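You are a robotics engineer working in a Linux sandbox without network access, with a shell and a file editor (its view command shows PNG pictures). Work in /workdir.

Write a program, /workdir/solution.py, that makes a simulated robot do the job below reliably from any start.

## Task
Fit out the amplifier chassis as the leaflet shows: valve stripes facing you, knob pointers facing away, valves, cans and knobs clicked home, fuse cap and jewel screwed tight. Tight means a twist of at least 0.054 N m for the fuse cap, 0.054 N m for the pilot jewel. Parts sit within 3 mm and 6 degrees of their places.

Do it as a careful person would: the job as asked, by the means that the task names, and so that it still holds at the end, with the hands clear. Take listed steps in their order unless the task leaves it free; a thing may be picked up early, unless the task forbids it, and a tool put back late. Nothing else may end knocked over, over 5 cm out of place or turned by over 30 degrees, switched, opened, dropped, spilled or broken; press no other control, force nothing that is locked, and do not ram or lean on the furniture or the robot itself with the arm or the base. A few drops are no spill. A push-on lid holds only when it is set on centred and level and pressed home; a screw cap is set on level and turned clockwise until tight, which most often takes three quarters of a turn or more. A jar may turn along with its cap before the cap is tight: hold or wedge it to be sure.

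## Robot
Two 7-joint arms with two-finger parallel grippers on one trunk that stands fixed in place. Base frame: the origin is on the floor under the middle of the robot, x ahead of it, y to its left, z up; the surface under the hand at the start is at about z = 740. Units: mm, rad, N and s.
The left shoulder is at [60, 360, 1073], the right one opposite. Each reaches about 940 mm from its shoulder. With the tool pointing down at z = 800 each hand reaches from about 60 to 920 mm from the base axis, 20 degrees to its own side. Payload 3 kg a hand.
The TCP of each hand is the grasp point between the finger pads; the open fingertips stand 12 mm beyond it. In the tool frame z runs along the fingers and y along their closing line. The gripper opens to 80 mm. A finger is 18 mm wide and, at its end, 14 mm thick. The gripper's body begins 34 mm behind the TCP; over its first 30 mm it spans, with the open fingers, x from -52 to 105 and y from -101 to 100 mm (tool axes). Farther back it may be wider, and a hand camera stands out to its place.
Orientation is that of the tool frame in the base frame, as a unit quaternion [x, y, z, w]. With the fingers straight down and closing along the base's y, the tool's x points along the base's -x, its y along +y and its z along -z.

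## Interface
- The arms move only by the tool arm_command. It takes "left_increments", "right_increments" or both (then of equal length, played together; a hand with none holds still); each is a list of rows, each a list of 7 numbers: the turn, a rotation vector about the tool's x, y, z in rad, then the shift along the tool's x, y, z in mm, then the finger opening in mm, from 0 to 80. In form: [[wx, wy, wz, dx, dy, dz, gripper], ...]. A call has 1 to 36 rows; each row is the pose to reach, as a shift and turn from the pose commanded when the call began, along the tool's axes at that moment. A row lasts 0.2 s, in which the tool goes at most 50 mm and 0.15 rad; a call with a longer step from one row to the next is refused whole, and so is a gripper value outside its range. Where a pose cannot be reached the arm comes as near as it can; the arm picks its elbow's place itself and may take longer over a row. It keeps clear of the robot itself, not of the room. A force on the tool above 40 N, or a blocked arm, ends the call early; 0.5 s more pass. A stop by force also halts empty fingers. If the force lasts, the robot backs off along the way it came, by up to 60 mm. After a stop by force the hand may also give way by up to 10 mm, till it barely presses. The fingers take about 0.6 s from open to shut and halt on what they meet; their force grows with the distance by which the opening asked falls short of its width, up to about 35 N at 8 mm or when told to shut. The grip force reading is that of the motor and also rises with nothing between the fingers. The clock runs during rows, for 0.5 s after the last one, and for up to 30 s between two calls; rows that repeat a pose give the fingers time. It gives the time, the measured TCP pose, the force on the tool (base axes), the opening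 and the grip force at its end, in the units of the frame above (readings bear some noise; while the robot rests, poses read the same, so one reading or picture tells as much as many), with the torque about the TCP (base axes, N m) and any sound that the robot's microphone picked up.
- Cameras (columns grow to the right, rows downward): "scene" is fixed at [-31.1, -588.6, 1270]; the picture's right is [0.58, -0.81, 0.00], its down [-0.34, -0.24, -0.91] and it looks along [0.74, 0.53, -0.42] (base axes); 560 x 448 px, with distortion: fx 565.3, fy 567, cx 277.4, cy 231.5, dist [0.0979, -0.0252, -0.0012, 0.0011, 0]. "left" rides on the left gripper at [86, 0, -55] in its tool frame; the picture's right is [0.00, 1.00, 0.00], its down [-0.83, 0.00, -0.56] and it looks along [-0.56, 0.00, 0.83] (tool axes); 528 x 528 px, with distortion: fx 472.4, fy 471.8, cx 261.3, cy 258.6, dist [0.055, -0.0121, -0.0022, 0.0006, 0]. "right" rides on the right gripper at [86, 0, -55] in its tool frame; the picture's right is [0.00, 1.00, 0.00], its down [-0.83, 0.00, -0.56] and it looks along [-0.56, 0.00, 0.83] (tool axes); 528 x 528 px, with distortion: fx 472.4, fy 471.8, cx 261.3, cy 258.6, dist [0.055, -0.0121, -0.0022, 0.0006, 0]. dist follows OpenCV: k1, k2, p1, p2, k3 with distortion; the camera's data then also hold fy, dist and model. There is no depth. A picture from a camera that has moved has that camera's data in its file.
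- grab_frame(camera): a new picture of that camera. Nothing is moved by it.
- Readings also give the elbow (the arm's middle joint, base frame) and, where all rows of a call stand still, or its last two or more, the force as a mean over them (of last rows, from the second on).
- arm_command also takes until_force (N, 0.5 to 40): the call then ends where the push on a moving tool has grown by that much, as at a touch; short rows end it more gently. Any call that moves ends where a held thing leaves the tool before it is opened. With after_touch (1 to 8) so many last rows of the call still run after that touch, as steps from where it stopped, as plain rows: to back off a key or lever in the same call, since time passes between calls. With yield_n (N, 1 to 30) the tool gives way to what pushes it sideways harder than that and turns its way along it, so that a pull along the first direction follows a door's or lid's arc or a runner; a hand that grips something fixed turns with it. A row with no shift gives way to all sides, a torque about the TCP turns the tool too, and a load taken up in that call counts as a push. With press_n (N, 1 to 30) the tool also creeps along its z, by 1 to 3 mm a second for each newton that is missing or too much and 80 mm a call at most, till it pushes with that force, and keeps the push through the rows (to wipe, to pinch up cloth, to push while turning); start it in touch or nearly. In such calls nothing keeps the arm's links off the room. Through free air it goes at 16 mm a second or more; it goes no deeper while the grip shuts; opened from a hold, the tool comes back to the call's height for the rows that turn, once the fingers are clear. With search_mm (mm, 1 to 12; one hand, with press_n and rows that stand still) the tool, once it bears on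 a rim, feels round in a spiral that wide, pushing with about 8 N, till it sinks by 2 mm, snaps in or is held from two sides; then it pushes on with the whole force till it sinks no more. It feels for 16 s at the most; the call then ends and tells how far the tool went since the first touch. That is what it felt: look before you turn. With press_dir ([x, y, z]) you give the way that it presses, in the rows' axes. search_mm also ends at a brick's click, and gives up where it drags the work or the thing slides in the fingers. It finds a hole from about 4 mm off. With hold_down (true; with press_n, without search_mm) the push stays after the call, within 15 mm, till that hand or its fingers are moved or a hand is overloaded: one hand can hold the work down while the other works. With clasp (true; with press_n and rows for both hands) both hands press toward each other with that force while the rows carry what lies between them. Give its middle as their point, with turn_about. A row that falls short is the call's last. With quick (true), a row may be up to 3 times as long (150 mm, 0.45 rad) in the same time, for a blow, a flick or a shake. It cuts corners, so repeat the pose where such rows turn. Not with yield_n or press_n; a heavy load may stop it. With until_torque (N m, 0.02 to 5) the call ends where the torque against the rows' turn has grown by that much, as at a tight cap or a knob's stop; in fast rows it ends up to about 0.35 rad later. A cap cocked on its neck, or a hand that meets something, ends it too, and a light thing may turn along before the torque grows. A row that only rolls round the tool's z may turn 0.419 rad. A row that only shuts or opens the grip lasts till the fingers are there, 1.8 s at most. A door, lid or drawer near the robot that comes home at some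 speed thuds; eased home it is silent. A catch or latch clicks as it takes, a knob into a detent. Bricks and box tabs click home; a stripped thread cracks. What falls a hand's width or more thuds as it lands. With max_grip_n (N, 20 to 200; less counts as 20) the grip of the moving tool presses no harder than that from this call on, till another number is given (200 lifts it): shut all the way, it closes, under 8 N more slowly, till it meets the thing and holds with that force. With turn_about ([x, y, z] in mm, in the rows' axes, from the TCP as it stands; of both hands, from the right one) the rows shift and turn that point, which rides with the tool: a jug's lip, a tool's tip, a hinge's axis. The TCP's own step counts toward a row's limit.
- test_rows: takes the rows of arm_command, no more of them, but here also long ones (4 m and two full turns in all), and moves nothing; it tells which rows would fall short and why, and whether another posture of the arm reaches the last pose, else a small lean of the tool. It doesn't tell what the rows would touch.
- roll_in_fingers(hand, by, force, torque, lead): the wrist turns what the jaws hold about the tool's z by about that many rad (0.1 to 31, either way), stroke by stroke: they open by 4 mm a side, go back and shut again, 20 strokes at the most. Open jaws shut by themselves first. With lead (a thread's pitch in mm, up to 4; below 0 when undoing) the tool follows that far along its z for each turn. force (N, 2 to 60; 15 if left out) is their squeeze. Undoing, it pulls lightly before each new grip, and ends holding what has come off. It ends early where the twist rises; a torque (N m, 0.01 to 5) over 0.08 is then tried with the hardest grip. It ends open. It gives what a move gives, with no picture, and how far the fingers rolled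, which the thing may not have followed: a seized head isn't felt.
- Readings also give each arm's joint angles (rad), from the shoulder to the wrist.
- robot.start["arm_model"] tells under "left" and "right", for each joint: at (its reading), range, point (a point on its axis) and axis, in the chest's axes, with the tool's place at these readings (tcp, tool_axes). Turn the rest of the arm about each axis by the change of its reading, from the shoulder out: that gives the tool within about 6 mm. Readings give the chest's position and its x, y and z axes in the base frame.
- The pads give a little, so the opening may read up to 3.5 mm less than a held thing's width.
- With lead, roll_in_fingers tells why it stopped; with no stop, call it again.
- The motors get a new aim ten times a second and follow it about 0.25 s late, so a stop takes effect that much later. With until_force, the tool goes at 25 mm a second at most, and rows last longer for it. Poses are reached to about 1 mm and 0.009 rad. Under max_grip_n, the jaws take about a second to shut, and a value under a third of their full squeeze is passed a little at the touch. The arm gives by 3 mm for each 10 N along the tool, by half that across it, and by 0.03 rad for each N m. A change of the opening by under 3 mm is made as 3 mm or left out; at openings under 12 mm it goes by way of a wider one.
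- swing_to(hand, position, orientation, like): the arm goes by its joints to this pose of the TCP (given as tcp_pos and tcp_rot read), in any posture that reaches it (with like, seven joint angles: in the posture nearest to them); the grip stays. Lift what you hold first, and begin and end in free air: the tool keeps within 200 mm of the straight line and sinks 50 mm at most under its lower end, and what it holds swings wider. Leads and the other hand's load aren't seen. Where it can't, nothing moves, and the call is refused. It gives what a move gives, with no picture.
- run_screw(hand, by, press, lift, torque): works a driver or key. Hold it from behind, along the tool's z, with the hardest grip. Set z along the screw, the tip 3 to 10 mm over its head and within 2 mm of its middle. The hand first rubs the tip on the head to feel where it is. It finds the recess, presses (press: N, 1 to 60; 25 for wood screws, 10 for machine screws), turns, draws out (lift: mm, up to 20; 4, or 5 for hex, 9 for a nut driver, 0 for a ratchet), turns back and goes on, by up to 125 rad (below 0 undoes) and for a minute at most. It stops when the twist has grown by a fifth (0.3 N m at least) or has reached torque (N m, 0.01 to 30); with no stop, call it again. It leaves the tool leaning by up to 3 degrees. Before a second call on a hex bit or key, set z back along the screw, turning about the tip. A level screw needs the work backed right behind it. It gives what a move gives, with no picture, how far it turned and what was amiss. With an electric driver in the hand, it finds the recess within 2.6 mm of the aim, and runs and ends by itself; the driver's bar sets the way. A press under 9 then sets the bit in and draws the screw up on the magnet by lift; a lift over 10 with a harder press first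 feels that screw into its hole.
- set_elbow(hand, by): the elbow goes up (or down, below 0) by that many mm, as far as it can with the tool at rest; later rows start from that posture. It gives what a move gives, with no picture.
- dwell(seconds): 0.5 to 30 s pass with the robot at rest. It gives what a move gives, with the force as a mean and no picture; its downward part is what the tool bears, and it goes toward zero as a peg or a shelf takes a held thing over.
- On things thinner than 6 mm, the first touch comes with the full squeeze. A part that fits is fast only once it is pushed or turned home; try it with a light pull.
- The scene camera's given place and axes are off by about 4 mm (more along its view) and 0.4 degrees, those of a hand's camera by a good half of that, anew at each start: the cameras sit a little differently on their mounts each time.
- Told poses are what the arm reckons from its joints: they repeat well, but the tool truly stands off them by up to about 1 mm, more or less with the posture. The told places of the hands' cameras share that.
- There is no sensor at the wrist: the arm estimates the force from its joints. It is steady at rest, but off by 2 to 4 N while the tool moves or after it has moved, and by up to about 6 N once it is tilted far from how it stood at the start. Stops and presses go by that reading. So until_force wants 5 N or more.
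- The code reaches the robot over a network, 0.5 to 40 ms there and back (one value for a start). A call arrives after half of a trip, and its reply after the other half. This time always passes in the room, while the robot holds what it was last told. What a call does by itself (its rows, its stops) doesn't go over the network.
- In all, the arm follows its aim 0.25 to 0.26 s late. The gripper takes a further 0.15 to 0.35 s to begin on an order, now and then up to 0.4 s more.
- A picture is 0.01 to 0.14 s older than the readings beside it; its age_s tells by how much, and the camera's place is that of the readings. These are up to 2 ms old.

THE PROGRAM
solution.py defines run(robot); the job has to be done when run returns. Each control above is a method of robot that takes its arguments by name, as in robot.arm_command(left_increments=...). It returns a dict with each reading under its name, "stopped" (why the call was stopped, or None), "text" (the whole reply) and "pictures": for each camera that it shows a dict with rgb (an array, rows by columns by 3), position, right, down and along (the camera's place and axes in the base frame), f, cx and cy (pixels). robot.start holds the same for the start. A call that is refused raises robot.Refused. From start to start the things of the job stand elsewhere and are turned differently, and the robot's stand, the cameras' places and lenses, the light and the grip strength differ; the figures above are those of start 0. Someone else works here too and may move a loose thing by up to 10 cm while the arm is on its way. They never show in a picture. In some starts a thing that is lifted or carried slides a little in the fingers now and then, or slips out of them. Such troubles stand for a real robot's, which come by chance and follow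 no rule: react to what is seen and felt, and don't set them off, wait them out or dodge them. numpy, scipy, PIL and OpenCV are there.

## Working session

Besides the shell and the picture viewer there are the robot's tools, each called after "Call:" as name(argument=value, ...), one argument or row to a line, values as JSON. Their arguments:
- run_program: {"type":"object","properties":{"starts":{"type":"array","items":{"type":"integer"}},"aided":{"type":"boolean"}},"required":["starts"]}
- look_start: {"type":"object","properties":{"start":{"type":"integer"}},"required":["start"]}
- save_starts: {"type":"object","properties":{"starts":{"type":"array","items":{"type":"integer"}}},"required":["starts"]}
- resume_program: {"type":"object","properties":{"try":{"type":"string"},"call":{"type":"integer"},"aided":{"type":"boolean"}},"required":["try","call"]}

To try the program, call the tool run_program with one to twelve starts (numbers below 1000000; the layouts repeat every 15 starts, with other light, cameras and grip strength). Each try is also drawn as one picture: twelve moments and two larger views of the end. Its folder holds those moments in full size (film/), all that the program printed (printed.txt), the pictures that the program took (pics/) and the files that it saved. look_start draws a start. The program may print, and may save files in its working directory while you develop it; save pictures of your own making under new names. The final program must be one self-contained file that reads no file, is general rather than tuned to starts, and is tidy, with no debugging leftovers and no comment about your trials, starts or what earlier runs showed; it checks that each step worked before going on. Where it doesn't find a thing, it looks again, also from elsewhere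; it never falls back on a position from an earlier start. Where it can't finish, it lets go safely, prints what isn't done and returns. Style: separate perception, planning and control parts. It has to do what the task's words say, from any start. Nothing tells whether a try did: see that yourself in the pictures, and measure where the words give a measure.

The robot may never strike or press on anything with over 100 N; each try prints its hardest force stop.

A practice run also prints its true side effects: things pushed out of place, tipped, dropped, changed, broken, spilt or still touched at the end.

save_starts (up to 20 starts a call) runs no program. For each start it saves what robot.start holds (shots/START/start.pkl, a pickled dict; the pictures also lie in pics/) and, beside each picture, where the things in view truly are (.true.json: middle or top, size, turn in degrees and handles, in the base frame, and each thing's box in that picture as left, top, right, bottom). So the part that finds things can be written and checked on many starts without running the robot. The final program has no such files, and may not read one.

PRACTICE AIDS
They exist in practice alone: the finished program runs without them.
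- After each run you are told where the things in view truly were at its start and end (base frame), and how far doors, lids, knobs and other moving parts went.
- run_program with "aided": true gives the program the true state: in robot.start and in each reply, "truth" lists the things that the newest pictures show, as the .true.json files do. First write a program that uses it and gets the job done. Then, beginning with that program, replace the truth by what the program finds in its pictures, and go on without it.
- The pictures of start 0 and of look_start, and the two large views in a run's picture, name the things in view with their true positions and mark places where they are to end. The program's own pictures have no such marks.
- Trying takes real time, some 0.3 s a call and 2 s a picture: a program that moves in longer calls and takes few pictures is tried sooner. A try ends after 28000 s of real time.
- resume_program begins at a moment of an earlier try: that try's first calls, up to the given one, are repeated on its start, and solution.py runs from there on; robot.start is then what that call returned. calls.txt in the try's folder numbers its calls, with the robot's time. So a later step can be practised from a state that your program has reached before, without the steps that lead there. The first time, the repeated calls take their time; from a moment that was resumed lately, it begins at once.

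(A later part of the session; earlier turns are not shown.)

```bash
cd /workdir/dev; sed -n '/^\[318 /,/^\[378 /p' ../runs/012_start101/log.txt | cut -c1-190 | uniq -f2 | head -50; echo ....; sed -n '/^\[51[0-9] /,/^\[532 /p' ../runs/012_start101/log.txt | cut -c1-190; echo ...; sed -n '/^\[56[0-9] /,/^\[580 /p' ../runs/012_start101/log.txt | cut -c1-190
```

```text
....
[510 1161] grip left agree 0.66 moved [-0.3  0.2  0.3] 0.3 deg s64 p0 r-25
[510 1161]    mine preamp [-10.4 140.7  64.4] ax [0.0, -0.0, 1.0] mk -179 | err [-0.7  1.1  1.3] true yaw -89.0 tilt 2 my tilt 0
[516 1169] touch at 7.7 nudge (0, 0) [ 0.5 -0.1  2.3]
[517 1172]    pressing [-2.4 -1.2 27.6] [-0.06, 0.29, 0.47]
[518 1173] pressed 0 to 7.0 [] [-1.2 -0.4  3.1]
[519 1177]    pressing [-2.9  0.1 12.9] [0.04, -0.13, 0.39]
[523 1184]    pressing [-1.   1.  29.5] [-0.06, 0.21, 0.35]
[524 1186] pressed 2.5 to 3.3 [] [ 2.7  0.1 11.2]
[525 1190]    pressing [ 1.5  1.3 14. ] [-0.08, 0.03, -0.21]
[529 1196]    pressing [-3.4  1.7 29.7] [-0.09, 0.21, 0.42]
[530 1198] pressed 5 to -0.3 [] [ 3.1 -0.3  9. ]
[531 1200] preamp valve at (-10, 140): the preamp valve at (-10, 140) did not click
[533 1201] grip left agree 0.66 moved [ 3.1 -0.2 -6.4] 5.4 deg s58 p6 r-26
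[533 1201]    mine preamp [-13.4 140.9  71.5] ax [0.09, -0.03, 1.0] mk 180 | err [-0.7  0.3  1.4] true yaw -91.0 tilt 7 my tilt 5
[539 1211] touch at 7.7 nudge (0, 0) [0.7 0.3 1.7]
[540 1213]    >> arm_command ['heard: snap']
[540 1213]    pressing [-5.1  3.  26. ] [-0.06, 0.3, 0.28]
[541 1215] pressed 0 to 1.3 ['heard: snap'] [0.9 1.4 7.8]
[544 1218] SEATED preamp valve at (-10, 140) agree 0.64 off [-0.4 -0.1  0.5] tilt 0.8 yaw 0.3
[544 1218]    mine preamp [ -9.2 139.8  39.5] ax [0.01, -0.01, 1.0] mk -180 | err [ 0.3 -0.6  1.1] true yaw -90.0 tilt 1 my tilt 1
[544 1218] ===== preamp valve at (-10, 60)
[566 1269]    mine preamp [ 46.8 288.6 -37. ] ax [-0.96, 0.26, -0.05] mk ?-14 | err [ 1.4 -0.8  0.6] true yaw -114.0 tilt 93 my tilt 93
[566 1269] PICK ('left', 's18 p-90 r20', np.float64(40.64), 'cost 6.9 effort 1.8')
[569 1281] track agree 0.61 colour 0.51 moved [-0.5  0.1  0.1]
[573 1287] descent short 0.7
[574 1289] take left preamp valve opening 30.5
[575 1291]    >> arm_command ['stopped in row 6 (left hand): the held thing left the tool; the commanded pose is now the measured one']
[575 1291] preamp valve at (-10, 60): the preamp valve left the left hand
[597 1345]    mine preamp [ 75.3 294.8 -38. ] ax [-1.0, 0.09, -0.02] mk -96 | err [ 1.8 -0.6  0.5] true yaw 84.0 tilt 92 my tilt 91
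[597 1345] PICK ('left', 's31 p-90 r-136', np.float64(45.64), 'cost 4.0 effort 1.1')
[600 1358] track agree 0.57 colour 0.34 moved [ 0.2 -0.6  0.1]
[604 1364] descent short 0.3
[605 1366] take left preamp valve opening 30.6
[607 1368] grip left agree 0.63 moved [ 1.4 -0.1 -1.5] 0.4 deg s30 p-90 r-136
[607 1368]    mine preamp [ 73.9 294.5  33.2] ax [-0.99, 0.11, -0.02] mk -98 | err [-0.9  0.2  0.2] true yaw 85.0 tilt 92 my tilt 91
[607 1368] visits ['s63 p0 r12', 's63 p0 r0', 's63 p-90 r45']
[611 1379] grip left agree 0.66 moved [ 0.1 -0.  -0.1] 0.1 deg s30 p-90 r-135
[611 1379]    mine preamp [-107.1  -30.3  105.1] ax [-0.36, -0.71, 0.61] mk 54 | err [-0.9  0.9  1. ] true yaw 150.0 tilt 53 my tilt 52
[612 1379] guest s63 p0 r12 agree 0.57 moved [ 0.3 -0.8 -0.6]
[617 1387] take right preamp valve opening 28.2
[622 1396] grip right agree 0.66 moved [ 0.5 -0.4 -0.1] 0.6 deg s63 p-1 r12
[622 1396]    mine preamp [-106.9  -30.9  104.6] ax [-0.35, -0.7, 0.62] mk 55 | err [ 0.5 -0.2  1.2] true yaw 150.0 tilt 52 my tilt 51
[624 1401] grip right agree 0.62 moved [-0.2  0.   0.2] 0.1 deg s63 p-1 r12
[624 1401]    mine preamp [-8.5 59.7 65.7] ax [-0.0, -0.0, 1.0] mk 180 | err [ 0.9 -0.8  1.2] true yaw -90.0 tilt 1 my tilt 0
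[629 1408] touch at 6.9 nudge (0, 0) [ 3.  -0.4 -0.1]
[630 1410]    >> arm_command ['heard: snap']
[630 1410]    pressing [-1.9 -4.4 24.9] [-0.13, 0.29, 0.1]
[631 1412] pressed 0 to 0.3 ['heard: snap'] [ 2.1 -0.8 11.7]
[634 1416] SEATED preamp valve at (-10, 60) agree 0.59 off [-0.4 -0.   0.3] tilt 0.5 yaw -0.0
[634 1416]    mine preamp [-9.3 60.  39.3] ax [0.01, 0.0, 1.0] mk 180 | err [ 0.2 -0.4  0.9] true yaw -90.0 tilt 1 my tilt 0
[634 1416] ===== screening can at (-10, 140)
[638 1426]    mine screening [ -67.6 -377.7  -33.2] ax [0.28, 0.96, -0.01] mk ?-122 | err [ 0.6 -0.1  0.4] true yaw -141.0 tilt 90 my tilt 90
[638 1426] PICK ('right', 's34 p90 r180', np.float64(55.1), 'cost 2.5 effort 1.1')
[641 1434] track agree 0.34 colour 0.70 moved [ 0.4 -0.5 -0.6]
[645 1440] descent short 0.6
[646 1442] take right screening can opening 39.4
[648 1444] grip right agree 0.66 moved [-0.7 -0.1 -1.1] 0.2 deg s33 p90 r180
[648 1444]    mine screening [ -67.7 -377.9   36.4] ax [0.27, 0.96, 0.0] mk ?99 | err [ 0.5 -0.3  1. ] true yaw 149.0 tilt 90 my tilt 90
[648 1444] visits ['s68 p0 r0', 's68 p0 r180', 's68 p0 r30']
[652 1452] grip right agree 0.63 moved [0. 0. 0.] 0.3 deg s33 p90 r180
[652 1452]    mine screening [-109.9  -43.8  104.4] ax [0.0, 0.71, 0.7] mk ?90 | err [ 0.4 -0.2  1. ] true yaw -90.0 tilt 45 my tilt 45
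[653 1452] guest s68 p0 r0 agree 0.57 moved [-0.1  0.1 -0.8]
[658 1460] take left screening can opening 39.7
[663 1468] grip left agree 0.51 moved [-0.8 -0.  -0.1] 0.7 deg s69 p1 r-0
[663 1468]    mine screening [-110.1  -44.3  104.1] ax [0.01, 0.7, 0.71] mk ?90 | err [ 0.1 -0.2  0.1] true yaw -90.0 tilt 45 my tilt 44
[665 1472] grip left agree 0.57 moved [ 1.1 -0.1 -0.7] 1.3 deg s68 p-0 r-0
[665 1472]    mine screening [ -8.9 140.5 133.2] ax [0.03, 0.01, 1.0] mk ?20 | err [0.7 1.  0.2] true yaw -160.0 tilt 1 my tilt 2
[669 1482] touch at 0.7 nudge (0, 0) [-1.2  0.8  6.8]
[670 1484]    >> arm_command ['heard: snap']
[670 1484]    pressing [-6.2  3.4 25.3] [0.03, 0.18, 0.23]
[671 1486] pressed 0 to -0.5 ['heard: snap'] [-1.6  3.   8.8]
[674 1490] SEATED screening can at (-10, 140) agree 0.61 off [ 0.3  0.4 -0.3] tilt 0.3 yaw -0.0
[674 1490]    mine screening [ -9.9 140.4  42. ] ax [-0.01, 0.0, 1.0] mk ?-0 | err [0.5 0.  0.5] true yaw -160.0 tilt 0 my tilt 0
[674 1490] ===== screening can at (-10, 60)
[679 1508]    mine screening [ 109.  -238.7  -32.6] ax [-0.84, -0.54, 0.0] mk ?-148 | err [ 1.3 -0.2  0.9] true yaw -160.0 tilt 90 my tilt 90
[679 1508] PICK ('right', 's78 p60 r170', np.float64(50.1), 'cost 7.6 effort 2.1')
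[682 1515] track agree 0.48 colour 0.47 moved [-1.1 -0.9  0.2]
[686 1521] descent short 0.7
[687 1523] take right screening can opening 40.3
[689 1525] grip right agree 0.47 moved [-0.6 -0.3  1.4] 2.7 deg s78 p57 r170
[689 1525]    mine screening [ 106.6 -238.4   35.5] ax [-0.84, -0.54, 0.05] mk ?-146 | err [-0.1  0.1 -1. ] true yaw -46.0 tilt 90 my tilt 87
[689 1525] visits ['s14 p90 r0', 's14 p90 r-45', 's14 p135 r0']
[693 1537] grip right agree 0.59 moved [-0.1  0.3 -1.2] 2.8 deg s78 p60 r170
[693 1537]    mine screening [-110.7  -38.2  156. ] ax [0.27, -0.24, 0.93] mk ?91 | err [ 0.7 -0.6 -0.5] true yaw -90.0 tilt 21 my tilt 21
[694 1537] guest s14 p90 r0 agree 0.39 moved [ 0.7 -3.2  3.6]
[699 1545] take left screening can opening 39.4
[704 1554] grip left agree 0.65 moved [ 1.9 -0.  -2.8] 1.8 deg s16 p92 r0
[704 1554]    mine screening [-110.4  -38.4  158.4] ax [0.28, -0.23, 0.93] mk ?91 | err [ 0.7 -1.2  2.3] true yaw -90.0 tilt 21 my tilt 21
[704 1554] visits ['s68 p0 r0', 's68 p0 r30', 's68 p0 r150']
[707 1560] grip left agree 0.64 moved [ 0.6 -0.1  1.3] 2.7 deg s16 p95 r0
[707 1560]    mine screening [-110.6  -39.6  157.5] ax [0.28, -0.28, 0.92] mk ?90 | err [ 0.5 -1.4  1.5] true yaw -90.0 tilt 21 my tilt 23
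[708 1560] guest s68 p0 r0 agree 0.54 moved [-0.3  2.6  0. ]
[712 1567] take right screening can opening 39.7
[717 1575] grip right agree 0.50 moved [-0.6 -0.2 -0.1] 1.2 deg s68 p1 r-0
[717 1575]    mine screening [-110.8  -37.4  157.4] ax [0.27, -0.24, 0.93] mk ?91 | err [0.5 0.2 2. ] true yaw -90.0 tilt 21 my tilt 21
[719 1580] grip right agree 0.49 moved [ 0.3 -0.1 -0.4] 0.2 deg s68 p1 r-0
[719 1580]    mine screening [-10.8  60.4 132.9] ax [-0.0, -0.0, 1.0] mk ?-180 | err [-0.3 -0.   2.4] true yaw 0.0 tilt 0 my tilt 0
[724 1591] touch at 2.2 nudge (0, 0) [2.8 0.3 2. ]
[725 1594]    >> arm_command ['heard: snap']
[725 1594]    pressing [-5.3 -6.1 26.2] [-0.24, 0.44, 0.01]
[726 1595] pressed 0 to 0.6 ['heard: snap'] [-0.3 -2.3 10.9]
[729 1599] SEATED screening can at (-10, 60) agree 0.53 off [ 0.1 -0.  -0.8] tilt 0.3 yaw -0.0
[729 1599]    mine screening [-9.7 60.  41.5] ax [0.0, 0.0, 1.0] mk ?-0 | err [ 0.7 -0.4  0.1] true yaw 0.0 tilt 0 my tilt 0
[729 1599] ===== mains fuse at (-10, -150)
[733 1607]    mine mains [  30.5 -244.6  -37. ] ax [0.0, -0.0, 1.0] mk ?0 | err [-0.2 -0.1  0.6] true yaw -90.0 tilt 0 my tilt 0
[733 1607] PICK ('right', 's30 p0 r120', np.float64(20.0), 'cost 1.6 effort 0.0')
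[736 1613] track agree 0.32 colour 0.33 moved [ 0.1  0.1 -0. ]
[740 1618] descent short 0.4
[741 1620] take right mains fuse opening 5.3
[743 1622] grip right agree 0.52 moved [ 0.  -0.3 -0.3] 1.0 deg s30 p-1 r120
[743 1622]    mine mains [  31.1 -244.1   32.7] ax [-0.01, 0.01, 1.0] mk ?-0 | err [-0.6 -0.6  0.2] true yaw -90.0 tilt 1 my tilt 1
[745 1626] grip right agree 0.41 moved [-0.7  0.1  0.3] 2.7 deg s30 p-4 r120
[745 1626]    mine mains [  -9.4 -149.7   45.5] ax [-0.04, -0.02, 1.0] mk ?90 | err [ 0.9 -0.1  0.1] true yaw 0.0 tilt 0 my tilt 3
[749 1632] touch at -0.6 nudge (0, 0) [3.5 2.8 3.5]
[752 1636] SEATED mains fuse at (-10, -150) agree 0.31 off [-2.2 -2.4 -1.8] tilt 0.5 yaw 0.0
[752 1636]    mine mains [ -12.3 -152.3   13.2] ax [-0.01, 0.0, 1.0] mk ?0 | err [-2.  -2.7 -1.3] true yaw 0.0 tilt 0 my tilt 0
[752 1636] ===== pilot jewel at (-72, -150)
[756 1645]    mine pilot [ -17.7 -334.5  -43. ] ax [-0.0, -0.0, 1.0] mk ?-0 | err [0.5 0.1 0.6] true yaw -120.0 tilt 0 my tilt 0
[756 1645] PICK ('right', 's12 p0 r-60', np.float64(33.7), 'cost 1.3 effort 0.0')
[759 1651] track agree 0.55 colour 0.55 moved [ 0.  -0.8 -0.4]
[761 1655] descent short 0.2
[762 1656] take right pilot jewel opening 19.8
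[764 1658] grip right agree 0.60 moved [-0.1 -0.  -0.3] 0.2 deg s12 p0 r-60
[764 1658]    mine pilot [ -18.2 -334.9   26.4] ax [0.0, 0.0, 1.0] mk ?0 | err [ 0.  -0.3 -0.1] true yaw -119.0 tilt 0 my tilt 0
[766 1662] grip right agree 0.64 moved [ 0.1 -0.   0. ] 0.4 deg s12 p1 r-60
[766 1662]    mine pilot [ -70.9 -150.1   38.1] ax [0.0, 0.01, 1.0] mk ?-60 | err [ 0.5 -0.5  0.6] true yaw -179.0 tilt 0 my tilt 0
[771 1669] touch at 3.1 nudge (0, 0) [1.7 0.4 1.1]
[773 1673] stroke 60 twist 0.030 19.9 [2.4 1.4 1. ] ['heard: snap']
[777 1681] stroke 120 twist 0.010 20.2 [2.  1.7 1.5] ['heard: snap']
[781 1689] stroke 180 twist -0.020 19.0 [2.  0.8 1.1] ['heard: snap']
[785 1698] stroke 240 twist 0.000 20.0 [ 3.3 -0.5  1.1] ['heard: snap']
[789 1706] stroke 300 twist 0.080 20.0 [2.7 2.5 0.9] ['heard: snap']
[793 1715] stroke 360 twist -0.010 19.0 [3.4 0.3 1.6] ['heard: snap']
[797 1723] stroke 420 twist -0.030 20.1 [2.5 0.6 0.8] ['heard: snap']
[801 1733] stroke 480 twist -0.030 20.1 [3.  0.7 1.8] ['heard: snap']
[805 1741] stroke 540 twist 0.010 19.0 [2.8 0.8 1.7] ['heard: snap']
[809 1749] stroke 600 twist -0.020 20.1 [2.  0.9 0.4] ['heard: snap']
[813 1758] stroke 660 twist 0.010 20.1 [3.8 0.6 1. ] ['heard: snap']
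[817 1767] stroke 720 twist 0.240 19.0 [2.9 0.9 1. ] ['heard: snap']
[821 1775] stroke 780 twist 0.160 19.0 [3.7 1.6 1.2] ['heard: snap']
[824 1778] SEATED pilot jewel at (-72, -150) agree 0.63 off [ 0.2 -0.1  0.2] tilt 0.6 yaw 0.0
[824 1778]    mine pilot [ -71.9 -150.    13.2] ax [-0.0, 0.01, 1.0] mk ?0 | err [ 0.5 -0.4  0.7] true yaw -177.0 tilt 0 my tilt 1
[824 1778] ===== fuse cap at (-10, -150)
[828 1790]    mine fuse [ 156.  -307.2  -40.5] ax [0.0, 0.0, 1.0] mk ?-0 | err [ 0.2 -0.7  1. ] true yaw -58.0 tilt 0 my tilt 0
[828 1790] PICK ('right', 's23 p0 r-60', np.float64(34.3), 'cost 1.3 effort 0.0')
[831 1796] track agree 0.53 colour 0.45 moved [ 0.2  0.2 -0.4]
[835 1801] descent short 0.5
[836 1803] take right fuse cap opening 19.5
[838 1805] grip right agree 0.57 moved [-0.4 -0.  -0.2] 2.2 deg s22 p2 r-60
[838 1805]    mine fuse [ 155.7 -306.3   30. ] ax [-0.01, 0.04, 1.0] mk ?0 | err [-0.1  0.2  0.5] true yaw -58.0 tilt 1 my tilt 2
[840 1809] grip right agree 0.59 moved [-0.1 -0.1  1.5] 1.7 deg s24 p1 r-60
[840 1809]    mine fuse [  -9.3 -150.1   54.2] ax [-0.02, -0.02, 1.0] mk ?-65 | err [ 1.  -0.6 -0.2] true yaw -123.0 tilt 2 my tilt 2
[845 1816] touch at 2.1 nudge (0, 0) [3.2 0.8 2.7]
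[847 1819] stroke 30 twist -0.030 19.7 [3.6 0.4 1. ] ['heard: snap']
[851 1826] stroke 60 twist 0.020 20.2 [3.1 0.9 1.9] ['heard: snap']
[855 1833] stroke 90 twist -0.080 20.1 [2.1 0.6 1.3] ['heard: snap']
[859 1840] stroke 120 twist 0.010 19.7 [3.3 0.3 1.5] ['heard: snap']
[863 1847] stroke 150 twist 0.070 20.2 [4.1 1.3 1.4] ['heard: snap']
[867 1854] stroke 180 twist -0.020 20.1 [2.7 1.2 1.9] ['heard: snap']
[871 1861] stroke 210 twist -0.060 19.7 [1.4 1.6 1.5] ['heard: snap']
[875 1869] stroke 240 twist -0.020 20.1 [3.2 0.9 1.7] ['heard: snap']
[879 1876] stroke 270 twist -0.010 20.1 [3.  2.1 1. ] ['heard: snap']
[883 1882] stroke 300 twist 0.020 19.7 [2.3 0.3 0.7] ['heard: snap']
[887 1889] stroke 330 twist 0.050 20.4 [3.1 0.8 1.6] ['heard: snap']
[891 1896] stroke 360 twist 0.010 20.1 [2.7 1.3 0.7] ['heard: snap']
[895 1903] stroke 390 twist 0.010 19.7 [2.6 1.1 0.6] ['heard: snap']
[899 1911] stroke 420 twist 0.010 20.1 [3.  1.2 1.5] ['heard: snap']
[903 1917] stroke 450 twist -0.020 20.1 [2.6 0.3 0.2] ['heard: snap']
[907 1924] stroke 480 twist -0.010 19.9 [2.3 1.3 0.9] ['heard: snap']
[911 1931] stroke 510 twist -0.020 20.4 [3.1 1.9 1.3] ['heard: snap']
[915 1938] stroke 540 twist 0.000 20.1 [3.7 0.8 0.7] ['heard: snap']
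[919 1946] stroke 570 twist 0.000 19.8 [3.6 0.6 1.5] ['heard: snap']
[923 1952] stroke 600 twist 0.000 20.2 [3.4 1.8 0.3] ['heard: snap']
[927 1960] stroke 630 twist 0.010 20.2 [2.9 1.6 0.1] ['heard: snap']
[931 1967] stroke 660 twist -0.030 19.9 [3.4 1.9 1. ] ['heard: snap']
[935 1974] stroke 690 twist 0.040 20.2 [3.1 0.7 1.4] ['heard: snap']
[939 1981] stroke 720 twist 0.050 20.1 [3.  0.7 1.4] ['heard: snap']
[943 1988] stroke 750 twist -0.010 20.2 [4.5 1.  1.2] ['heard: snap']
[947 1996] stroke 780 twist -0.120 20.0 [3.  0.4 1.8] ['heard: snap']
[951 2004] stroke 810 twist -0.020 20.2 [2.1 0.8 0.5] ['heard: snap']
[955 2011] stroke 840 twist 0.050 20.2 [3.4 1.5 1.3] ['heard: snap']
[959 2018] stroke 870 twist 0.010 20.1 [2.7 0.9 1.7] ['heard: snap']
[963 2025] stroke 900 twist -0.040 20.1 [2.4 1.6 1.3] ['heard: snap']
[967 2032] stroke 930 twist -0.030 20.2 [3.3 1.  2.8] ['heard: snap']
[971 2039] stroke 960 twist 0.000 20.1 [2.3 1.9 1.9] ['heard: snap']
[975 2047] stroke 990 twist -0.040 20.1 [2.6 1.5 1.7] ['heard: snap']
[979 2055] stroke 1020 twist -0.020 20.2 [2.7 1.5 1.3] ['heard: snap']
[983 2062] stroke 1050 twist -0.040 20.2 [1.8 1.5 1. ] ['heard: snap']
[987 2068] stroke 1080 twist -0.020 20.1 [2.7 0.7 1.4] ['heard: snap']
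[991 2076] stroke 1110 twist 0.010 20.1 [2.6 2.1 1.3] ['heard: snap']
[995 2083] stroke 1140 twist -0.070 20.1 [2.8 2.2 0.5] ['heard: snap']
[999 2090] stroke 1170 twist 0.070 20.1 [2.1 0.9 1.5] ['heard: snap']
[1003 2097] stroke 1200 twist -0.040 20.1 [2.6 1.2 1.9] ['heard: snap']
[1008 2104] SEATED fuse cap at (-10, -150) agree 0.55 off [-0.6 -0.3 -0.1] tilt 0.6 yaw -0.0
[1008 2104]    mine fuse [ -10.5 -150.3   22.9] ax [0.01, 0.0, 1.0] mk ?-0 | err [-0.2 -0.7  0.5] true yaw -123.0 tilt 0 my tilt 1
[1008 2104] ===== pointer knob at (-72, 155)
[1017 2129] pointer knob at (-72, 155): the pointer knob has been moved
[1017 2129] GAVE UP pointer knob at (-72, 155)
[1018 2136] Not done: pointer knob at (-72, 155), pointer knob at (-72, 97), pointer knob at (-72, 39), pointer knob at (-72, -19)
[1018 2136] real 5317 cpu 243
...
[566 1269]    mine preamp [ 46.8 288.6 -37. ] ax [-0.96, 0.26, -0.05] mk ?-14 | err [ 1.4 -0.8  0.6] true yaw -114.0 tilt 93 my tilt 93
[566 1269] PICK ('left', 's18 p-90 r20', np.float64(40.64), 'cost 6.9 effort 1.8')
[569 1281] track agree 0.61 colour 0.51 moved [-0.5  0.1  0.1]
[573 1287] descent short 0.7
[574 1289] take left preamp valve opening 30.5
[575 1291]    >> arm_command ['stopped in row 6 (left hand): the held thing left the tool; the commanded pose is now the measured one']
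[575 1291] preamp valve at (-10, 60): the preamp valve left the left hand
[597 1345]    mine preamp [ 75.3 294.8 -38. ] ax [-1.0, 0.09, -0.02] mk -96 | err [ 1.8 -0.6  0.5] true yaw 84.0 tilt 92 my tilt 91
[597 1345] PICK ('left', 's31 p-90 r-136', np.float64(45.64), 'cost 4.0 effort 1.1')
[600 1358] track agree 0.57 colour 0.34 moved [ 0.2 -0.6  0.1]
[604 1364] descent short 0.3
[605 1366] take left preamp valve opening 30.6
[607 1368] grip left agree 0.63 moved [ 1.4 -0.1 -1.5] 0.4 deg s30 p-90 r-136
[607 1368]    mine preamp [ 73.9 294.5  33.2] ax [-0.99, 0.11, -0.02] mk -98 | err [-0.9  0.2  0.2] true yaw 85.0 tilt 92 my tilt 91
[607 1368] visits ['s63 p0 r12', 's63 p0 r0', 's63 p-90 r45']
[611 1379] grip left agree 0.66 moved [ 0.1 -0.  -0.1] 0.1 deg s30 p-90 r-135
[611 1379]    mine preamp [-107.1  -30.3  105.1] ax [-0.36, -0.71, 0.61] mk 54 | err [-0.9  0.9  1. ] true yaw 150.0 tilt 53 my tilt 52
[612 1379] guest s63 p0 r12 agree 0.57 moved [ 0.3 -0.8 -0.6]
[617 1387] take right preamp valve opening 28.2
[622 1396] grip right agree 0.66 moved [ 0.5 -0.4 -0.1] 0.6 deg s63 p-1 r12
[622 1396]    mine preamp [-106.9  -30.9  104.6] ax [-0.35, -0.7, 0.62] mk 55 | err [ 0.5 -0.2  1.2] true yaw 150.0 tilt 52 my tilt 51
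[624 1401] grip right agree 0.62 moved [-0.2  0.   0.2] 0.1 deg s63 p-1 r12
[624 1401]    mine preamp [-8.5 59.7 65.7] ax [-0.0, -0.0, 1.0] mk 180 | err [ 0.9 -0.8  1.2] true yaw -90.0 tilt 1 my tilt 0
[629 1408] touch at 6.9 nudge (0, 0) [ 3.  -0.4 -0.1]
[630 1410]    >> arm_command ['heard: snap']
[630 1410]    pressing [-1.9 -4.4 24.9] [-0.13, 0.29, 0.1]
[631 1412] pressed 0 to 0.3 ['heard: snap'] [ 2.1 -0.8 11.7]
[634 1416] SEATED preamp valve at (-10, 60) agree 0.59 off [-0.4 -0.   0.3] tilt 0.5 yaw -0.0
[634 1416]    mine preamp [-9.3 60.  39.3] ax [0.01, 0.0, 1.0] mk 180 | err [ 0.2 -0.4  0.9] true yaw -90.0 tilt 1 my tilt 0
[634 1416] ===== screening can at (-10, 140)
[638 1426]    mine screening [ -67.6 -377.7  -33.2] ax [0.28, 0.96, -0.01] mk ?-122 | err [ 0.6 -0.1  0.4] true yaw -141.0 tilt 90 my tilt 90
[638 1426] PICK ('right', 's34 p90 r180', np.float64(55.1), 'cost 2.5 effort 1.1')
[641 1434] track agree 0.34 colour 0.70 moved [ 0.4 -0.5 -0.6]
[645 1440] descent short 0.6
[646 1442] take right screening can opening 39.4
[648 1444] grip right agree 0.66 moved [-0.7 -0.1 -1.1] 0.2 deg s33 p90 r180
[648 1444]    mine screening [ -67.7 -377.9   36.4] ax [0.27, 0.96, 0.0] mk ?99 | err [ 0.5 -0.3  1. ] true yaw 149.0 tilt 90 my tilt 90
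[648 1444] visits ['s68 p0 r0', 's68 p0 r180', 's68 p0 r30']
[652 1452] grip right agree 0.63 moved [0. 0. 0.] 0.3 deg s33 p90 r180
[652 1452]    mine screening [-109.9  -43.8  104.4] ax [0.0, 0.71, 0.7] mk ?90 | err [ 0.4 -0.2  1. ] true yaw -90.0 tilt 45 my tilt 45
[653 1452] guest s68 p0 r0 agree 0.57 moved [-0.1  0.1 -0.8]
[658 1460] take left screening can opening 39.7
[663 1468] grip left agree 0.51 moved [-0.8 -0.  -0.1] 0.7 deg s69 p1 r-0
[663 1468]    mine screening [-110.1  -44.3  104.1] ax [0.01, 0.7, 0.71] mk ?90 | err [ 0.1 -0.2  0.1] true yaw -90.0 tilt 45 my tilt 44
[665 1472] grip left agree 0.57 moved [ 1.1 -0.1 -0.7] 1.3 deg s68 p-0 r-0
[665 1472]    mine screening [ -8.9 140.5 133.2] ax [0.03, 0.01, 1.0] mk ?20 | err [0.7 1.  0.2] true yaw -160.0 tilt 1 my tilt 2
[669 1482] touch at 0.7 nudge (0, 0) [-1.2  0.8  6.8]
[670 1484]    >> arm_command ['heard: snap']
[670 1484]    pressing [-6.2  3.4 25.3] [0.03, 0.18, 0.23]
[671 1486] pressed 0 to -0.5 ['heard: snap'] [-1.6  3.   8.8]
[674 1490] SEATED screening can at (-10, 140) agree 0.61 off [ 0.3  0.4 -0.3] tilt 0.3 yaw -0.0
[674 1490]    mine screening [ -9.9 140.4  42. ] ax [-0.01, 0.0, 1.0] mk ?-0 | err [0.5 0.  0.5] true yaw -160.0 tilt 0 my tilt 0
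[674 1490] ===== screening can at (-10, 60)
[679 1508]    mine screening [ 109.  -238.7  -32.6] ax [-0.84, -0.54, 0.0] mk ?-148 | err [ 1.3 -0.2  0.9] true yaw -160.0 tilt 90 my tilt 90
[679 1508] PICK ('right', 's78 p60 r170', np.float64(50.1), 'cost 7.6 effort 2.1')
[682 1515] track agree 0.48 colour 0.47 moved [-1.1 -0.9  0.2]
[686 1521] descent short 0.7
[687 1523] take right screening can opening 40.3
[689 1525] grip right agree 0.47 moved [-0.6 -0.3  1.4] 2.7 deg s78 p57 r170
[689 1525]    mine screening [ 106.6 -238.4   35.5] ax [-0.84, -0.54, 0.05] mk ?-146 | err [-0.1  0.1 -1. ] true yaw -46.0 tilt 90 my tilt 87
[689 1525] visits ['s14 p90 r0', 's14 p90 r-45', 's14 p135 r0']
[693 1537] grip right agree 0.59 moved [-0.1  0.3 -1.2] 2.8 deg s78 p60 r170
[693 1537]    mine screening [-110.7  -38.2  156. ] ax [0.27, -0.24, 0.93] mk ?91 | err [ 0.7 -0.6 -0.5] true yaw -90.0 tilt 21 my tilt 21
[694 1537] guest s14 p90 r0 agree 0.39 moved [ 0.7 -3.2  3.6]
[699 1545] take left screening can opening 39.4
[704 1554] grip left agree 0.65 moved [ 1.9 -0.  -2.8] 1.8 deg s16 p92 r0
[704 1554]    mine screening [-110.4  -38.4  158.4] ax [0.28, -0.23, 0.93] mk ?91 | err [ 0.7 -1.2  2.3] true yaw -90.0 tilt 21 my tilt 21
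[704 1554] visits ['s68 p0 r0', 's68 p0 r30', 's68 p0 r150']
[707 1560] grip left agree 0.64 moved [ 0.6 -0.1  1.3] 2.7 deg s16 p95 r0
[707 1560]    mine screening [-110.6  -39.6  157.5] ax [0.28, -0.28, 0.92] mk ?90 | err [ 0.5 -1.4  1.5] true yaw -90.0 tilt 21 my tilt 23
[708 1560] guest s68 p0 r0 agree 0.54 moved [-0.3  2.6  0. ]
[712 1567] take right screening can opening 39.7
[717 1575] grip right agree 0.50 moved [-0.6 -0.2 -0.1] 1.2 deg s68 p1 r-0
[717 1575]    mine screening [-110.8  -37.4  157.4] ax [0.27, -0.24, 0.93] mk ?91 | err [0.5 0.2 2. ] true yaw -90.0 tilt 21 my tilt 21
[719 1580] grip right agree 0.49 moved [ 0.3 -0.1 -0.4] 0.2 deg s68 p1 r-0
[719 1580]    mine screening [-10.8  60.4 132.9] ax [-0.0, -0.0, 1.0] mk ?-180 | err [-0.3 -0.   2.4] true yaw 0.0 tilt 0 my tilt 0
[724 1591] touch at 2.2 nudge (0, 0) [2.8 0.3 2. ]
[725 1594]    >> arm_command ['heard: snap']
[725 1594]    pressing [-5.3 -6.1 26.2] [-0.24, 0.44, 0.01]
[726 1595] pressed 0 to 0.6 ['heard: snap'] [-0.3 -2.3 10.9]
[729 1599] SEATED screening can at (-10, 60) agree 0.53 off [ 0.1 -0.  -0.8] tilt 0.3 yaw -0.0
[729 1599]    mine screening [-9.7 60.  41.5] ax [0.0, 0.0, 1.0] mk ?-0 | err [ 0.7 -0.4  0.1] true yaw 0.0 tilt 0 my tilt 0
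[729 1599] ===== mains fuse at (-10, -150)
[733 1607]    mine mains [  30.5 -244.6  -37. ] ax [0.0, -0.0, 1.0] mk ?0 | err [-0.2 -0.1  0.6] true yaw -90.0 tilt 0 my tilt 0
[733 1607] PICK ('right', 's30 p0 r120', np.float64(20.0), 'cost 1.6 effort 0.0')
[736 1613] track agree 0.32 colour 0.33 moved [ 0.1  0.1 -0. ]
[740 1618] descent short 0.4
[741 1620] take right mains fuse opening 5.3
[743 1622] grip right agree 0.52 moved [ 0.  -0.3 -0.3] 1.0 deg s30 p-1 r120
[743 1622]    mine mains [  31.1 -244.1   32.7] ax [-0.01, 0.01, 1.0] mk ?-0 | err [-0.6 -0.6  0.2] true yaw -90.0 tilt 1 my tilt 1
[745 1626] grip right agree 0.41 moved [-0.7  0.1  0.3] 2.7 deg s30 p-4 r120
[745 1626]    mine mains [  -9.4 -149.7   45.5] ax [-0.04, -0.02, 1.0] mk ?90 | err [ 0.9 -0.1  0.1] true yaw 0.0 tilt 0 my tilt 3
[749 1632] touch at -0.6 nudge (0, 0) [3.5 2.8 3.5]
[752 1636] SEATED mains fuse at (-10, -150) agree 0.31 off [-2.2 -2.4 -1.8] tilt 0.5 yaw 0.0
[752 1636]    mine mains [ -12.3 -152.3   13.2] ax [-0.01, 0.0, 1.0] mk ?0 | err [-2.  -2.7 -1.3] true yaw 0.0 tilt 0 my tilt 0
[752 1636] ===== pilot jewel at (-72, -150)
[756 1645]    mine pilot [ -17.7 -334.5  -43. ] ax [-0.0, -0.0, 1.0] mk ?-0 | err [0.5 0.1 0.6] true yaw -120.0 tilt 0 my tilt 0
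[756 1645] PICK ('right', 's12 p0 r-60', np.float64(33.7), 'cost 1.3 effort 0.0')
[759 1651] track agree 0.55 colour 0.55 moved [ 0.  -0.8 -0.4]
[761 1655] descent short 0.2
[762 1656] take right pilot jewel opening 19.8
[764 1658] grip right agree 0.60 moved [-0.1 -0.  -0.3] 0.2 deg s12 p0 r-60
[764 1658]    mine pilot [ -18.2 -334.9   26.4] ax [0.0, 0.0, 1.0] mk ?0 | err [ 0.  -0.3 -0.1] true yaw -119.0 tilt 0 my tilt 0
[766 1662] grip right agree 0.64 moved [ 0.1 -0.   0. ] 0.4 deg s12 p1 r-60
[766 1662]    mine pilot [ -70.9 -150.1   38.1] ax [0.0, 0.01, 1.0] mk ?-60 | err [ 0.5 -0.5  0.6] true yaw -179.0 tilt 0 my tilt 0
[771 1669] touch at 3.1 nudge (0, 0) [1.7 0.4 1.1]
[773 1673] stroke 60 twist 0.030 19.9 [2.4 1.4 1. ] ['heard: snap']
[777 1681] stroke 120 twist 0.010 20.2 [2.  1.7 1.5] ['heard: snap']
[781 1689] stroke 180 twist -0.020 19.0 [2.  0.8 1.1] ['heard: snap']
[785 1698] stroke 240 twist 0.000 20.0 [ 3.3 -0.5  1.1] ['heard: snap']
[789 1706] stroke 300 twist 0.080 20.0 [2.7 2.5 0.9] ['heard: snap']
[793 1715] stroke 360 twist -0.010 19.0 [3.4 0.3 1.6] ['heard: snap']
[797 1723] stroke 420 twist -0.030 20.1 [2.5 0.6 0.8] ['heard: snap']
[801 1733] stroke 480 twist -0.030 20.1 [3.  0.7 1.8] ['heard: snap']
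[805 1741] stroke 540 twist 0.010 19.0 [2.8 0.8 1.7] ['heard: snap']
[809 1749] stroke 600 twist -0.020 20.1 [2.  0.9 0.4] ['heard: snap']
[813 1758] stroke 660 twist 0.010 20.1 [3.8 0.6 1. ] ['heard: snap']
[817 1767] stroke 720 twist 0.240 19.0 [2.9 0.9 1. ] ['heard: snap']
[821 1775] stroke 780 twist 0.160 19.0 [3.7 1.6 1.2] ['heard: snap']
[824 1778] SEATED pilot jewel at (-72, -150) agree 0.63 off [ 0.2 -0.1  0.2] tilt 0.6 yaw 0.0
[824 1778]    mine pilot [ -71.9 -150.    13.2] ax [-0.0, 0.01, 1.0] mk ?0 | err [ 0.5 -0.4  0.7] true yaw -177.0 tilt 0 my tilt 1
[824 1778] ===== fuse cap at (-10, -150)
[828 1790]    mine fuse [ 156.  -307.2  -40.5] ax [0.0, 0.0, 1.0] mk ?-0 | err [ 0.2 -0.7  1. ] true yaw -58.0 tilt 0 my tilt 0
[828 1790] PICK ('right', 's23 p0 r-60', np.float64(34.3), 'cost 1.3 effort 0.0')
[831 1796] track agree 0.53 colour 0.45 moved [ 0.2  0.2 -0.4]
[835 1801] descent short 0.5
[836 1803] take right fuse cap opening 19.5
[838 1805] grip right agree 0.57 moved [-0.4 -0.  -0.2] 2.2 deg s22 p2 r-60
[838 1805]    mine fuse [ 155.7 -306.3   30. ] ax [-0.01, 0.04, 1.0] mk ?0 | err [-0.1  0.2  0.5] true yaw -58.0 tilt 1 my tilt 2
[840 1809] grip right agree 0.59 moved [-0.1 -0.1  1.5] 1.7 deg s24 p1 r-60
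[840 1809]    mine fuse [  -9.3 -150.1   54.2] ax [-0.02, -0.02, 1.0] mk ?-65 | err [ 1.  -0.6 -0.2] true yaw -123.0 tilt 2 my tilt 2
[845 1816] touch at 2.1 nudge (0, 0) [3.2 0.8 2.7]
[847 1819] stroke 30 twist -0.030 19.7 [3.6 0.4 1. ] ['heard: snap']
[851 1826] stroke 60 twist 0.020 20.2 [3.1 0.9 1.9] ['heard: snap']
[855 1833] stroke 90 twist -0.080 20.1 [2.1 0.6 1.3] ['heard: snap']
[859 1840] stroke 120 twist 0.010 19.7 [3.3 0.3 1.5] ['heard: snap']
[863 1847] stroke 150 twist 0.070 20.2 [4.1 1.3 1.4] ['heard: snap']
[867 1854] stroke 180 twist -0.020 20.1 [2.7 1.2 1.9] ['heard: snap']
[871 1861] stroke 210 twist -0.060 19.7 [1.4 1.6 1.5] ['heard: snap']
[875 1869] stroke 240 twist -0.020 20.1 [3.2 0.9 1.7] ['heard: snap']
[879 1876] stroke 270 twist -0.010 20.1 [3.  2.1 1. ] ['heard: snap']
[883 1882] stroke 300 twist 0.020 19.7 [2.3 0.3 0.7] ['heard: snap']
[887 1889] stroke 330 twist 0.050 20.4 [3.1 0.8 1.6] ['heard: snap']
[891 1896] stroke 360 twist 0.010 20.1 [2.7 1.3 0.7] ['heard: snap']
[895 1903] stroke 390 twist 0.010 19.7 [2.6 1.1 0.6] ['heard: snap']
[899 1911] stroke 420 twist 0.010 20.1 [3.  1.2 1.5] ['heard: snap']
[903 1917] stroke 450 twist -0.020 20.1 [2.6 0.3 0.2] ['heard: snap']
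[907 1924] stroke 480 twist -0.010 19.9 [2.3 1.3 0.9] ['heard: snap']
[911 1931] stroke 510 twist -0.020 20.4 [3.1 1.9 1.3] ['heard: snap']
[915 1938] stroke 540 twist 0.000 20.1 [3.7 0.8 0.7] ['heard: snap']
[919 1946] stroke 570 twist 0.000 19.8 [3.6 0.6 1.5] ['heard: snap']
[923 1952] stroke 600 twist 0.000 20.2 [3.4 1.8 0.3] ['heard: snap']
[927 1960] stroke 630 twist 0.010 20.2 [2.9 1.6 0.1] ['heard: snap']
[931 1967] stroke 660 twist -0.030 19.9 [3.4 1.9 1. ] ['heard: snap']
[935 1974] stroke 690 twist 0.040 20.2 [3.1 0.7 1.4] ['heard: snap']
[939 1981] stroke 720 twist 0.050 20.1 [3.  0.7 1.4] ['heard: snap']
[943 1988] stroke 750 twist -0.010 20.2 [4.5 1.  1.2] ['heard: snap']
[947 1996] stroke 780 twist -0.120 20.0 [3.  0.4 1.8] ['heard: snap']
[951 2004] stroke 810 twist -0.020 20.2 [2.1 0.8 0.5] ['heard: snap']
[955 2011] stroke 840 twist 0.050 20.2 [3.4 1.5 1.3] ['heard: snap']
[959 2018] stroke 870 twist 0.010 20.1 [2.7 0.9 1.7] ['heard: snap']
[963 2025] stroke 900 twist -0.040 20.1 [2.4 1.6 1.3] ['heard: snap']
[967 2032] stroke 930 twist -0.030 20.2 [3.3 1.  2.8] ['heard: snap']
[971 2039] stroke 960 twist 0.000 20.1 [2.3 1.9 1.9] ['heard: snap']
[975 2047] stroke 990 twist -0.040 20.1 [2.6 1.5 1.7] ['heard: snap']
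[979 2055] stroke 1020 twist -0.020 20.2 [2.7 1.5 1.3] ['heard: snap']
[983 2062] stroke 1050 twist -0.040 20.2 [1.8 1.5 1. ] ['heard: snap']
[987 2068] stroke 1080 twist -0.020 20.1 [2.7 0.7 1.4] ['heard: snap']
[991 2076] stroke 1110 twist 0.010 20.1 [2.6 2.1 1.3] ['heard: snap']
[995 2083] stroke 1140 twist -0.070 20.1 [2.8 2.2 0.5] ['heard: snap']
[999 2090] stroke 1170 twist 0.070 20.1 [2.1 0.9 1.5] ['heard: snap']
[1003 2097] stroke 1200 twist -0.040 20.1 [2.6 1.2 1.9] ['heard: snap']
[1008 2104] SEATED fuse cap at (-10, -150) agree 0.55 off [-0.6 -0.3 -0.1] tilt 0.6 yaw -0.0
[1008 2104]    mine fuse [ -10.5 -150.3   22.9] ax [0.01, 0.0, 1.0] mk ?-0 | err [-0.2 -0.7  0.5] true yaw -123.0 tilt 0 my tilt 1
[1008 2104] ===== pointer knob at (-72, 155)
[1017 2129] pointer knob at (-72, 155): the pointer knob has been moved
[1017 2129] GAVE UP pointer knob at (-72, 155)
[1018 2136] Not done: pointer knob at (-72, 155), pointer knob at (-72, 97), pointer knob at (-72, 39), pointer knob at (-72, -19)
[1018 2136] real 5317 cpu 243
```

```bash
cd /workdir/dev; grep -h -A1 "SEATED" ../runs/012_start1*/log.txt | grep -v "^--" | paste - - | grep -i knob | awk '{print $1,$8,$9,$10,$11,$12,$13,$14,$15,$16,$17,$18,$19,$20, "TRUE", $(NF-5),$(NF-3)}' ; sed -n '/^\[77[0-9] /,/^\[81[0-9] /p' ../runs/012_start105/log.txt | cut -c1-190; sed -n '/^\[89[0-9] /,/^\[921 /p' ../runs/012_start111/log.txt | cut -c1-190; cat src/36_marks.py | head -75
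```

```text
[864 155) agree 0.52 off [ 0.2 -0.1 0.6] tilt 0.3 yaw -2.6 [864 TRUE -92.0 0
[888 97) agree 0.50 off [0.6 0. 0.1] tilt 0.4 yaw -1.0 [888 1753] TRUE -90.0 0
[913 39) agree 0.48 off [-0. -0.5 0.3] tilt 0.3 yaw 2.1 [913 1803] TRUE -88.0 0
[961 -19) agree 0.47 off [0.6 0.1 0. ] tilt 0.3 yaw 0.2 [961 TRUE -90.0 0
[765 155) agree 0.60 off [1. 0.2 1.1] tilt 0.1 yaw 0.6 [765 1682] TRUE -90.0 0
[790 97) agree 0.47 off [ 0.4 0.4 -0. ] tilt 0.1 yaw -4.9 TRUE -90.0 0
[804 97) agree 0.48 off [ 0.9 0.2 -0.1] tilt 0.3 yaw -3.1 [804 TRUE -90.0 0
[849 39) agree 0.53 off [-0.2 0.3 0.2] tilt 0.3 yaw 2.2 [849 1846] TRUE -88.0 0
[876 -19) agree 0.49 off [ 0.7 -0.5 0.7] tilt 0.3 yaw 1.6 [876 TRUE -90.0 0
[917 155) agree 0.55 off [-0.3 -0.2 0. ] tilt 0.4 yaw 5.4 [917 TRUE -86.0 0
[772 1703] track agree 0.51 colour 0.29 moved [ 0.3 -0.9  0.1]
[776 1709] descent short 0.7
[777 1711] take right pointer knob opening 21.7
[779 1712] grip right agree 0.60 moved [-0.1  0.  -0.3] 0.1 deg s13 p-0 r0
[779 1712]    mine pointer [-169.5 -302.    26.5] ax [0.01, -0.01, 1.0] mk -116 | err [ 0.3 -0.4  0.1] true yaw 154.0 tilt 1 my tilt 1
[781 1718] grip right agree 0.64 moved [-0.   0.  -0.1] 0.0 deg s12 p-0 r2
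[781 1718]    mine pointer [-71.8  97.2  35.5] ax [-0.01, -0.0, 1.0] mk 0 | err [ 1.2 -0.   0. ] true yaw -90.0 tilt 0 my tilt 0
[785 1724] touch at 1.6 nudge (0, 0) [-0.4 -0.9  4. ]
[786 1726]    >> arm_command ['heard: snap']
[786 1726]    pressing [-7.5 -8.5 25.6] [-0.31, 0.37, -0.11]
[787 1727] pressed 0 to 0.2 ['heard: snap'] [-1.6 -3.4  8.3]
[790 1731] SEATED pointer knob at (-72, 97) agree 0.47 off [ 0.4  0.4 -0. ] tilt 0.1 yaw -4.9
[790 1731]    mine pointer [-71.6  97.4  10. ] ax [-0.0, 0.0, 1.0] mk -5 | err [ 0.3  0.2 -0.4] true yaw -90.0 tilt 0 my tilt 0
[792 1736] take right pointer knob opening 21.7
[793 1737]    >> arm_command ['heard: pop']
[793 1737] pointer knob at (-72, 97): the pointer knob at (-72, 97) did not sit right
[795 1740] grip right agree 0.64 moved [-0.2  0.1 -0.3] 0.8 deg s12 p-1 r2
[795 1740]    mine pointer [-72.2  96.4  34.9] ax [0.01, -0.0, 1.0] mk 0 | err [ 0.7 -0.8 -0.5] true yaw -90.0 tilt 1 my tilt 1
[799 1745] touch at 1.6 nudge (0, 0) [ 1.3 -3.1  4.8]
[800 1748]    >> arm_command ['heard: snap']
[800 1748]    pressing [ -4.2 -11.   25.5] [0.05, 0.49, -0.12]
[801 1749] pressed 0 to 0.5 ['heard: snap'] [ 1.3 -6.7  9.8]
[804 1754] SEATED pointer knob at (-72, 97) agree 0.48 off [ 0.9  0.2 -0.1] tilt 0.3 yaw -3.1
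[804 1754]    mine pointer [-71.2  97.2   9.9] ax [-0.0, -0.0, 1.0] mk -3 | err [ 0.8 -0.  -0.5] true yaw -90.0 tilt 0 my tilt 0
[804 1754] ===== pointer knob at (-72, 39)
[809 1771]    mine pointer [-185.3 -142.5  -53.4] ax [-1.0, 0.06, 0.06] mk 157 | err [ 0.2 -0.9  0.1] true yaw 86.0 tilt 86 my tilt 86
[809 1771] PICK ('left', 's14 p28 r-179', np.float64(36.3), 'cost 4.1 effort 0.1')
[812 1777] track agree 0.52 colour 0.44 moved [-0.5  0.6 -0.1]
[894 1856]    mine pointer [  41.9 -337.8  -44. ] ax [0.0, -0.0, 1.0] mk -152 | err [-0.3  0.1  0.1] true yaw 122.0 tilt 0 my tilt 0
[894 1856] PICK ('right', 's13 p20 r180', np.float64(36.3), 'cost 2.6 effort 0.0')
[898 1870] track agree 0.55 colour 0.12 moved [ 0.4 -0.1 -0.2]
[902 1876] descent short 0.8
[903 1877] take right pointer knob opening 21.6
[905 1879] grip right agree 0.71 moved [-0.4  0.  -0.3] 0.3 deg s12 p20 r180
[905 1879]    mine pointer [  41.7 -338.5   25.9] ax [0.0, 0.01, 1.0] mk -152 | err [-0.5 -0.6  0. ] true yaw 122.0 tilt 0 my tilt 0
[908 1888] grip right agree 0.58 moved [-0.1 -0.   0.1] 0.2 deg s12 p20 r180
[908 1888]    mine pointer [-72.1 156.3  35.3] ax [0.0, -0.0, 1.0] mk -0 | err [0.3 0.6 0.4] true yaw -87.0 tilt 0 my tilt 0
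[912 1894] touch at 1.2 nudge (0, 0) [0.1 0.1 3.8]
[913 1896]    >> arm_command ['heard: snap']
[913 1896]    pressing [ -5.3 -10.1  26.1] [-0.06, -0.23, -0.15]
[914 1898] pressed 0 to 0.1 ['heard: snap'] [-2.4 -3.4  7.9]
[917 1902] SEATED pointer knob at (-72, 155) agree 0.55 off [-0.3 -0.2  0. ] tilt 0.4 yaw 5.4
[917 1902]    mine pointer [-72.3 154.8  10. ] ax [-0.0, 0.01, 1.0] mk 5 | err [0.1 0.1 0.1] true yaw -86.0 tilt 0 my tilt 0
[919 1906] take right pointer knob opening 21.6
[920 1908]    >> arm_command ['heard: pop']
[920 1908] pointer knob at (-72, 155): the pointer knob at (-72, 155) did not sit right
[920 1908] GAVE UP pointer knob at (-72, 155)
[922 1914] grip right agree 0.53 moved [ 0.  -0.1  0.2] 0.9 deg s12 p21 r-180
[922 1914]    mine pointer [ 119.8 -300.8   -8. ] ax [0.16, -0.1, 0.98] mk -30 | err [ 0.7 -0.2  1.1] true yaw -117.0 tilt 11 my tilt 11
[930 1928] Not done: pointer knob at (-72, 155), pointer knob at (-72, 97), pointer knob at (-72, 39), pointer knob at (-72, -19)
[930 1928] real 4728 cpu 224


# =============================================================================
# Perception: stripes, pointers and what else lies on the table
# =============================================================================

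AZIMUTHS = np.arange(360.0)
STRIPE_RADIUS = 16.2


def bump_middle(profile, peak, half_width):
    """The middle of the bump that a profile over AZIMUTHS has round an index."""
    near = np.arange(-half_width, half_width + 1)
    bump = profile[(peak + near) % len(profile)]
    bump = np.maximum(bump - (bump.max() + max(bump[0], bump[-1])) / 2, 0) + 1e-9
    return peak + (near @ bump) / bump.sum()


def find_stripe(pose, view):
    """The azimuth of a valve's stripe (or None), how squarely it is seen, and which azimuths were examined.

    The stripe is told from a glint by its two sharp edges."""
    heights = np.linspace(BASE_BOTTOM + 3.5, BASE_TOP - 3.5, 9)
    points = apply(pose, (circle(STRIPE_RADIUS, AZIMUTHS) + heights[:, None, None] * Z).reshape(-1, 3)).reshape(9, -1, 3)
    sight = unit(apply(inverse(pose), view.eye) - circle(STRIPE_RADIUS, AZIMUTHS) - Z * heights[4])
    across = np.hypot(sight[:, 0], sight[:, 1])
    facing = np.sum(sight * circle(1, AZIMUTHS), 1) / across * (across > 0.25)
    shown = view.shows(points) & (facing > 0.15)
    examined = ndimage.minimum_filter1d((shown.sum(0) >= 4).astype(int), 25, mode="wrap") * (facing > 0.4) > 0
    white = np.log(lookup(view.rgb[..., 2], view.project(points)) + 12)
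    shown = ndimage.minimum_filter1d(shown.astype(int), 5, axis=1, mode="wrap")
    rise = np.sum((np.roll(white, -2, 1) - np.roll(white, 2, 1)) * shown, 0) / np.maximum(shown.sum(0), 1)
    sharp = rise - (np.roll(rise, 4) + np.roll(rise, -4)) / 2
    opens, shuts = (ndimage.maximum_filter1d(np.minimum(sign * rise, sign * sharp), 3, mode="wrap") for sign in (1, -1))
    merit = np.minimum(np.roll(opens, 6), np.roll(shuts, -6)) * examined
    peak = int(round(bump_middle(merit, merit.argmax(), 5))) % len(AZIMUTHS)
    LOG.append((merit.max(), peak, facing[peak]))  #D
    if merit.max() < 0.24:
        return None, 0.0, examined
    return wrap((bump_middle(rise, peak - 6, 5) + bump_middle(-rise, peak + 6, 5)) / 2), facing[peak], examined


def find_pointer(pose, view):
    """The azimuth of a knob's pointer (or None), how squarely it is seen, and which azimuths were examined."""
    radii = np.linspace(3.5, 9.0, 8)
    points = apply(pose, (circle(1, AZIMUTHS) * radii[:, None, None] + Z * KNOB.length).reshape(-1, 3)).reshape(8, -1, 3)
    facing = axis(pose) @ unit(view.eye - points[0, 0])
    shown = view.shows(points) & (facing > 0.3)
    examined = shown.sum(0) >= 4
    if not examined.any():
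        return None, 0.0, examined
    grey = lookup(view.grey, view.project(points))
    dark = np.sum((np.median(grey[shown]) - grey) * shown, 0) / np.maximum(shown.sum(0), 1) * examined
    merit = dark - np.maximum(np.roll(dark, 20), np.roll(dark, -20))
    LOG.append((merit.max(), merit.argmax(), facing))  #D
    if merit.max() < 0.2:
        return None, 0.0, examined
    return wrap(bump_middle(dark, merit.argmax(), 20)), facing, examined
LOG=[]  #D


PLAN_STEP, PLAN_CORNER, PLAN_SHAPE = 2.0, np.array([TABLE_EDGE, -640.0]), (270, 640)


class Footprint:
    """An obstacle given by its outline on the plan of the table, and one height for all of it."""

    def __init__(self, mask, top):
        self.field = (depth_inside(~mask) - depth_inside(mask)).astype(np.float32)
        outline = PLAN_CORNER + PLAN_STEP * np.argwhere(mask)
        self.top, self.bounds = top, np.array([[*outline.min(0) - 3, TABLE_LEVEL], [*outline.max(0) + 3, top]])

    def distance(self, points):
        beside = lookup(self.field, ((points[..., :2] - PLAN_CORNER) / PLAN_STEP)[..., ::-1]) - PLAN_STEP / 2
        above = points[..., 2] - self.top
```

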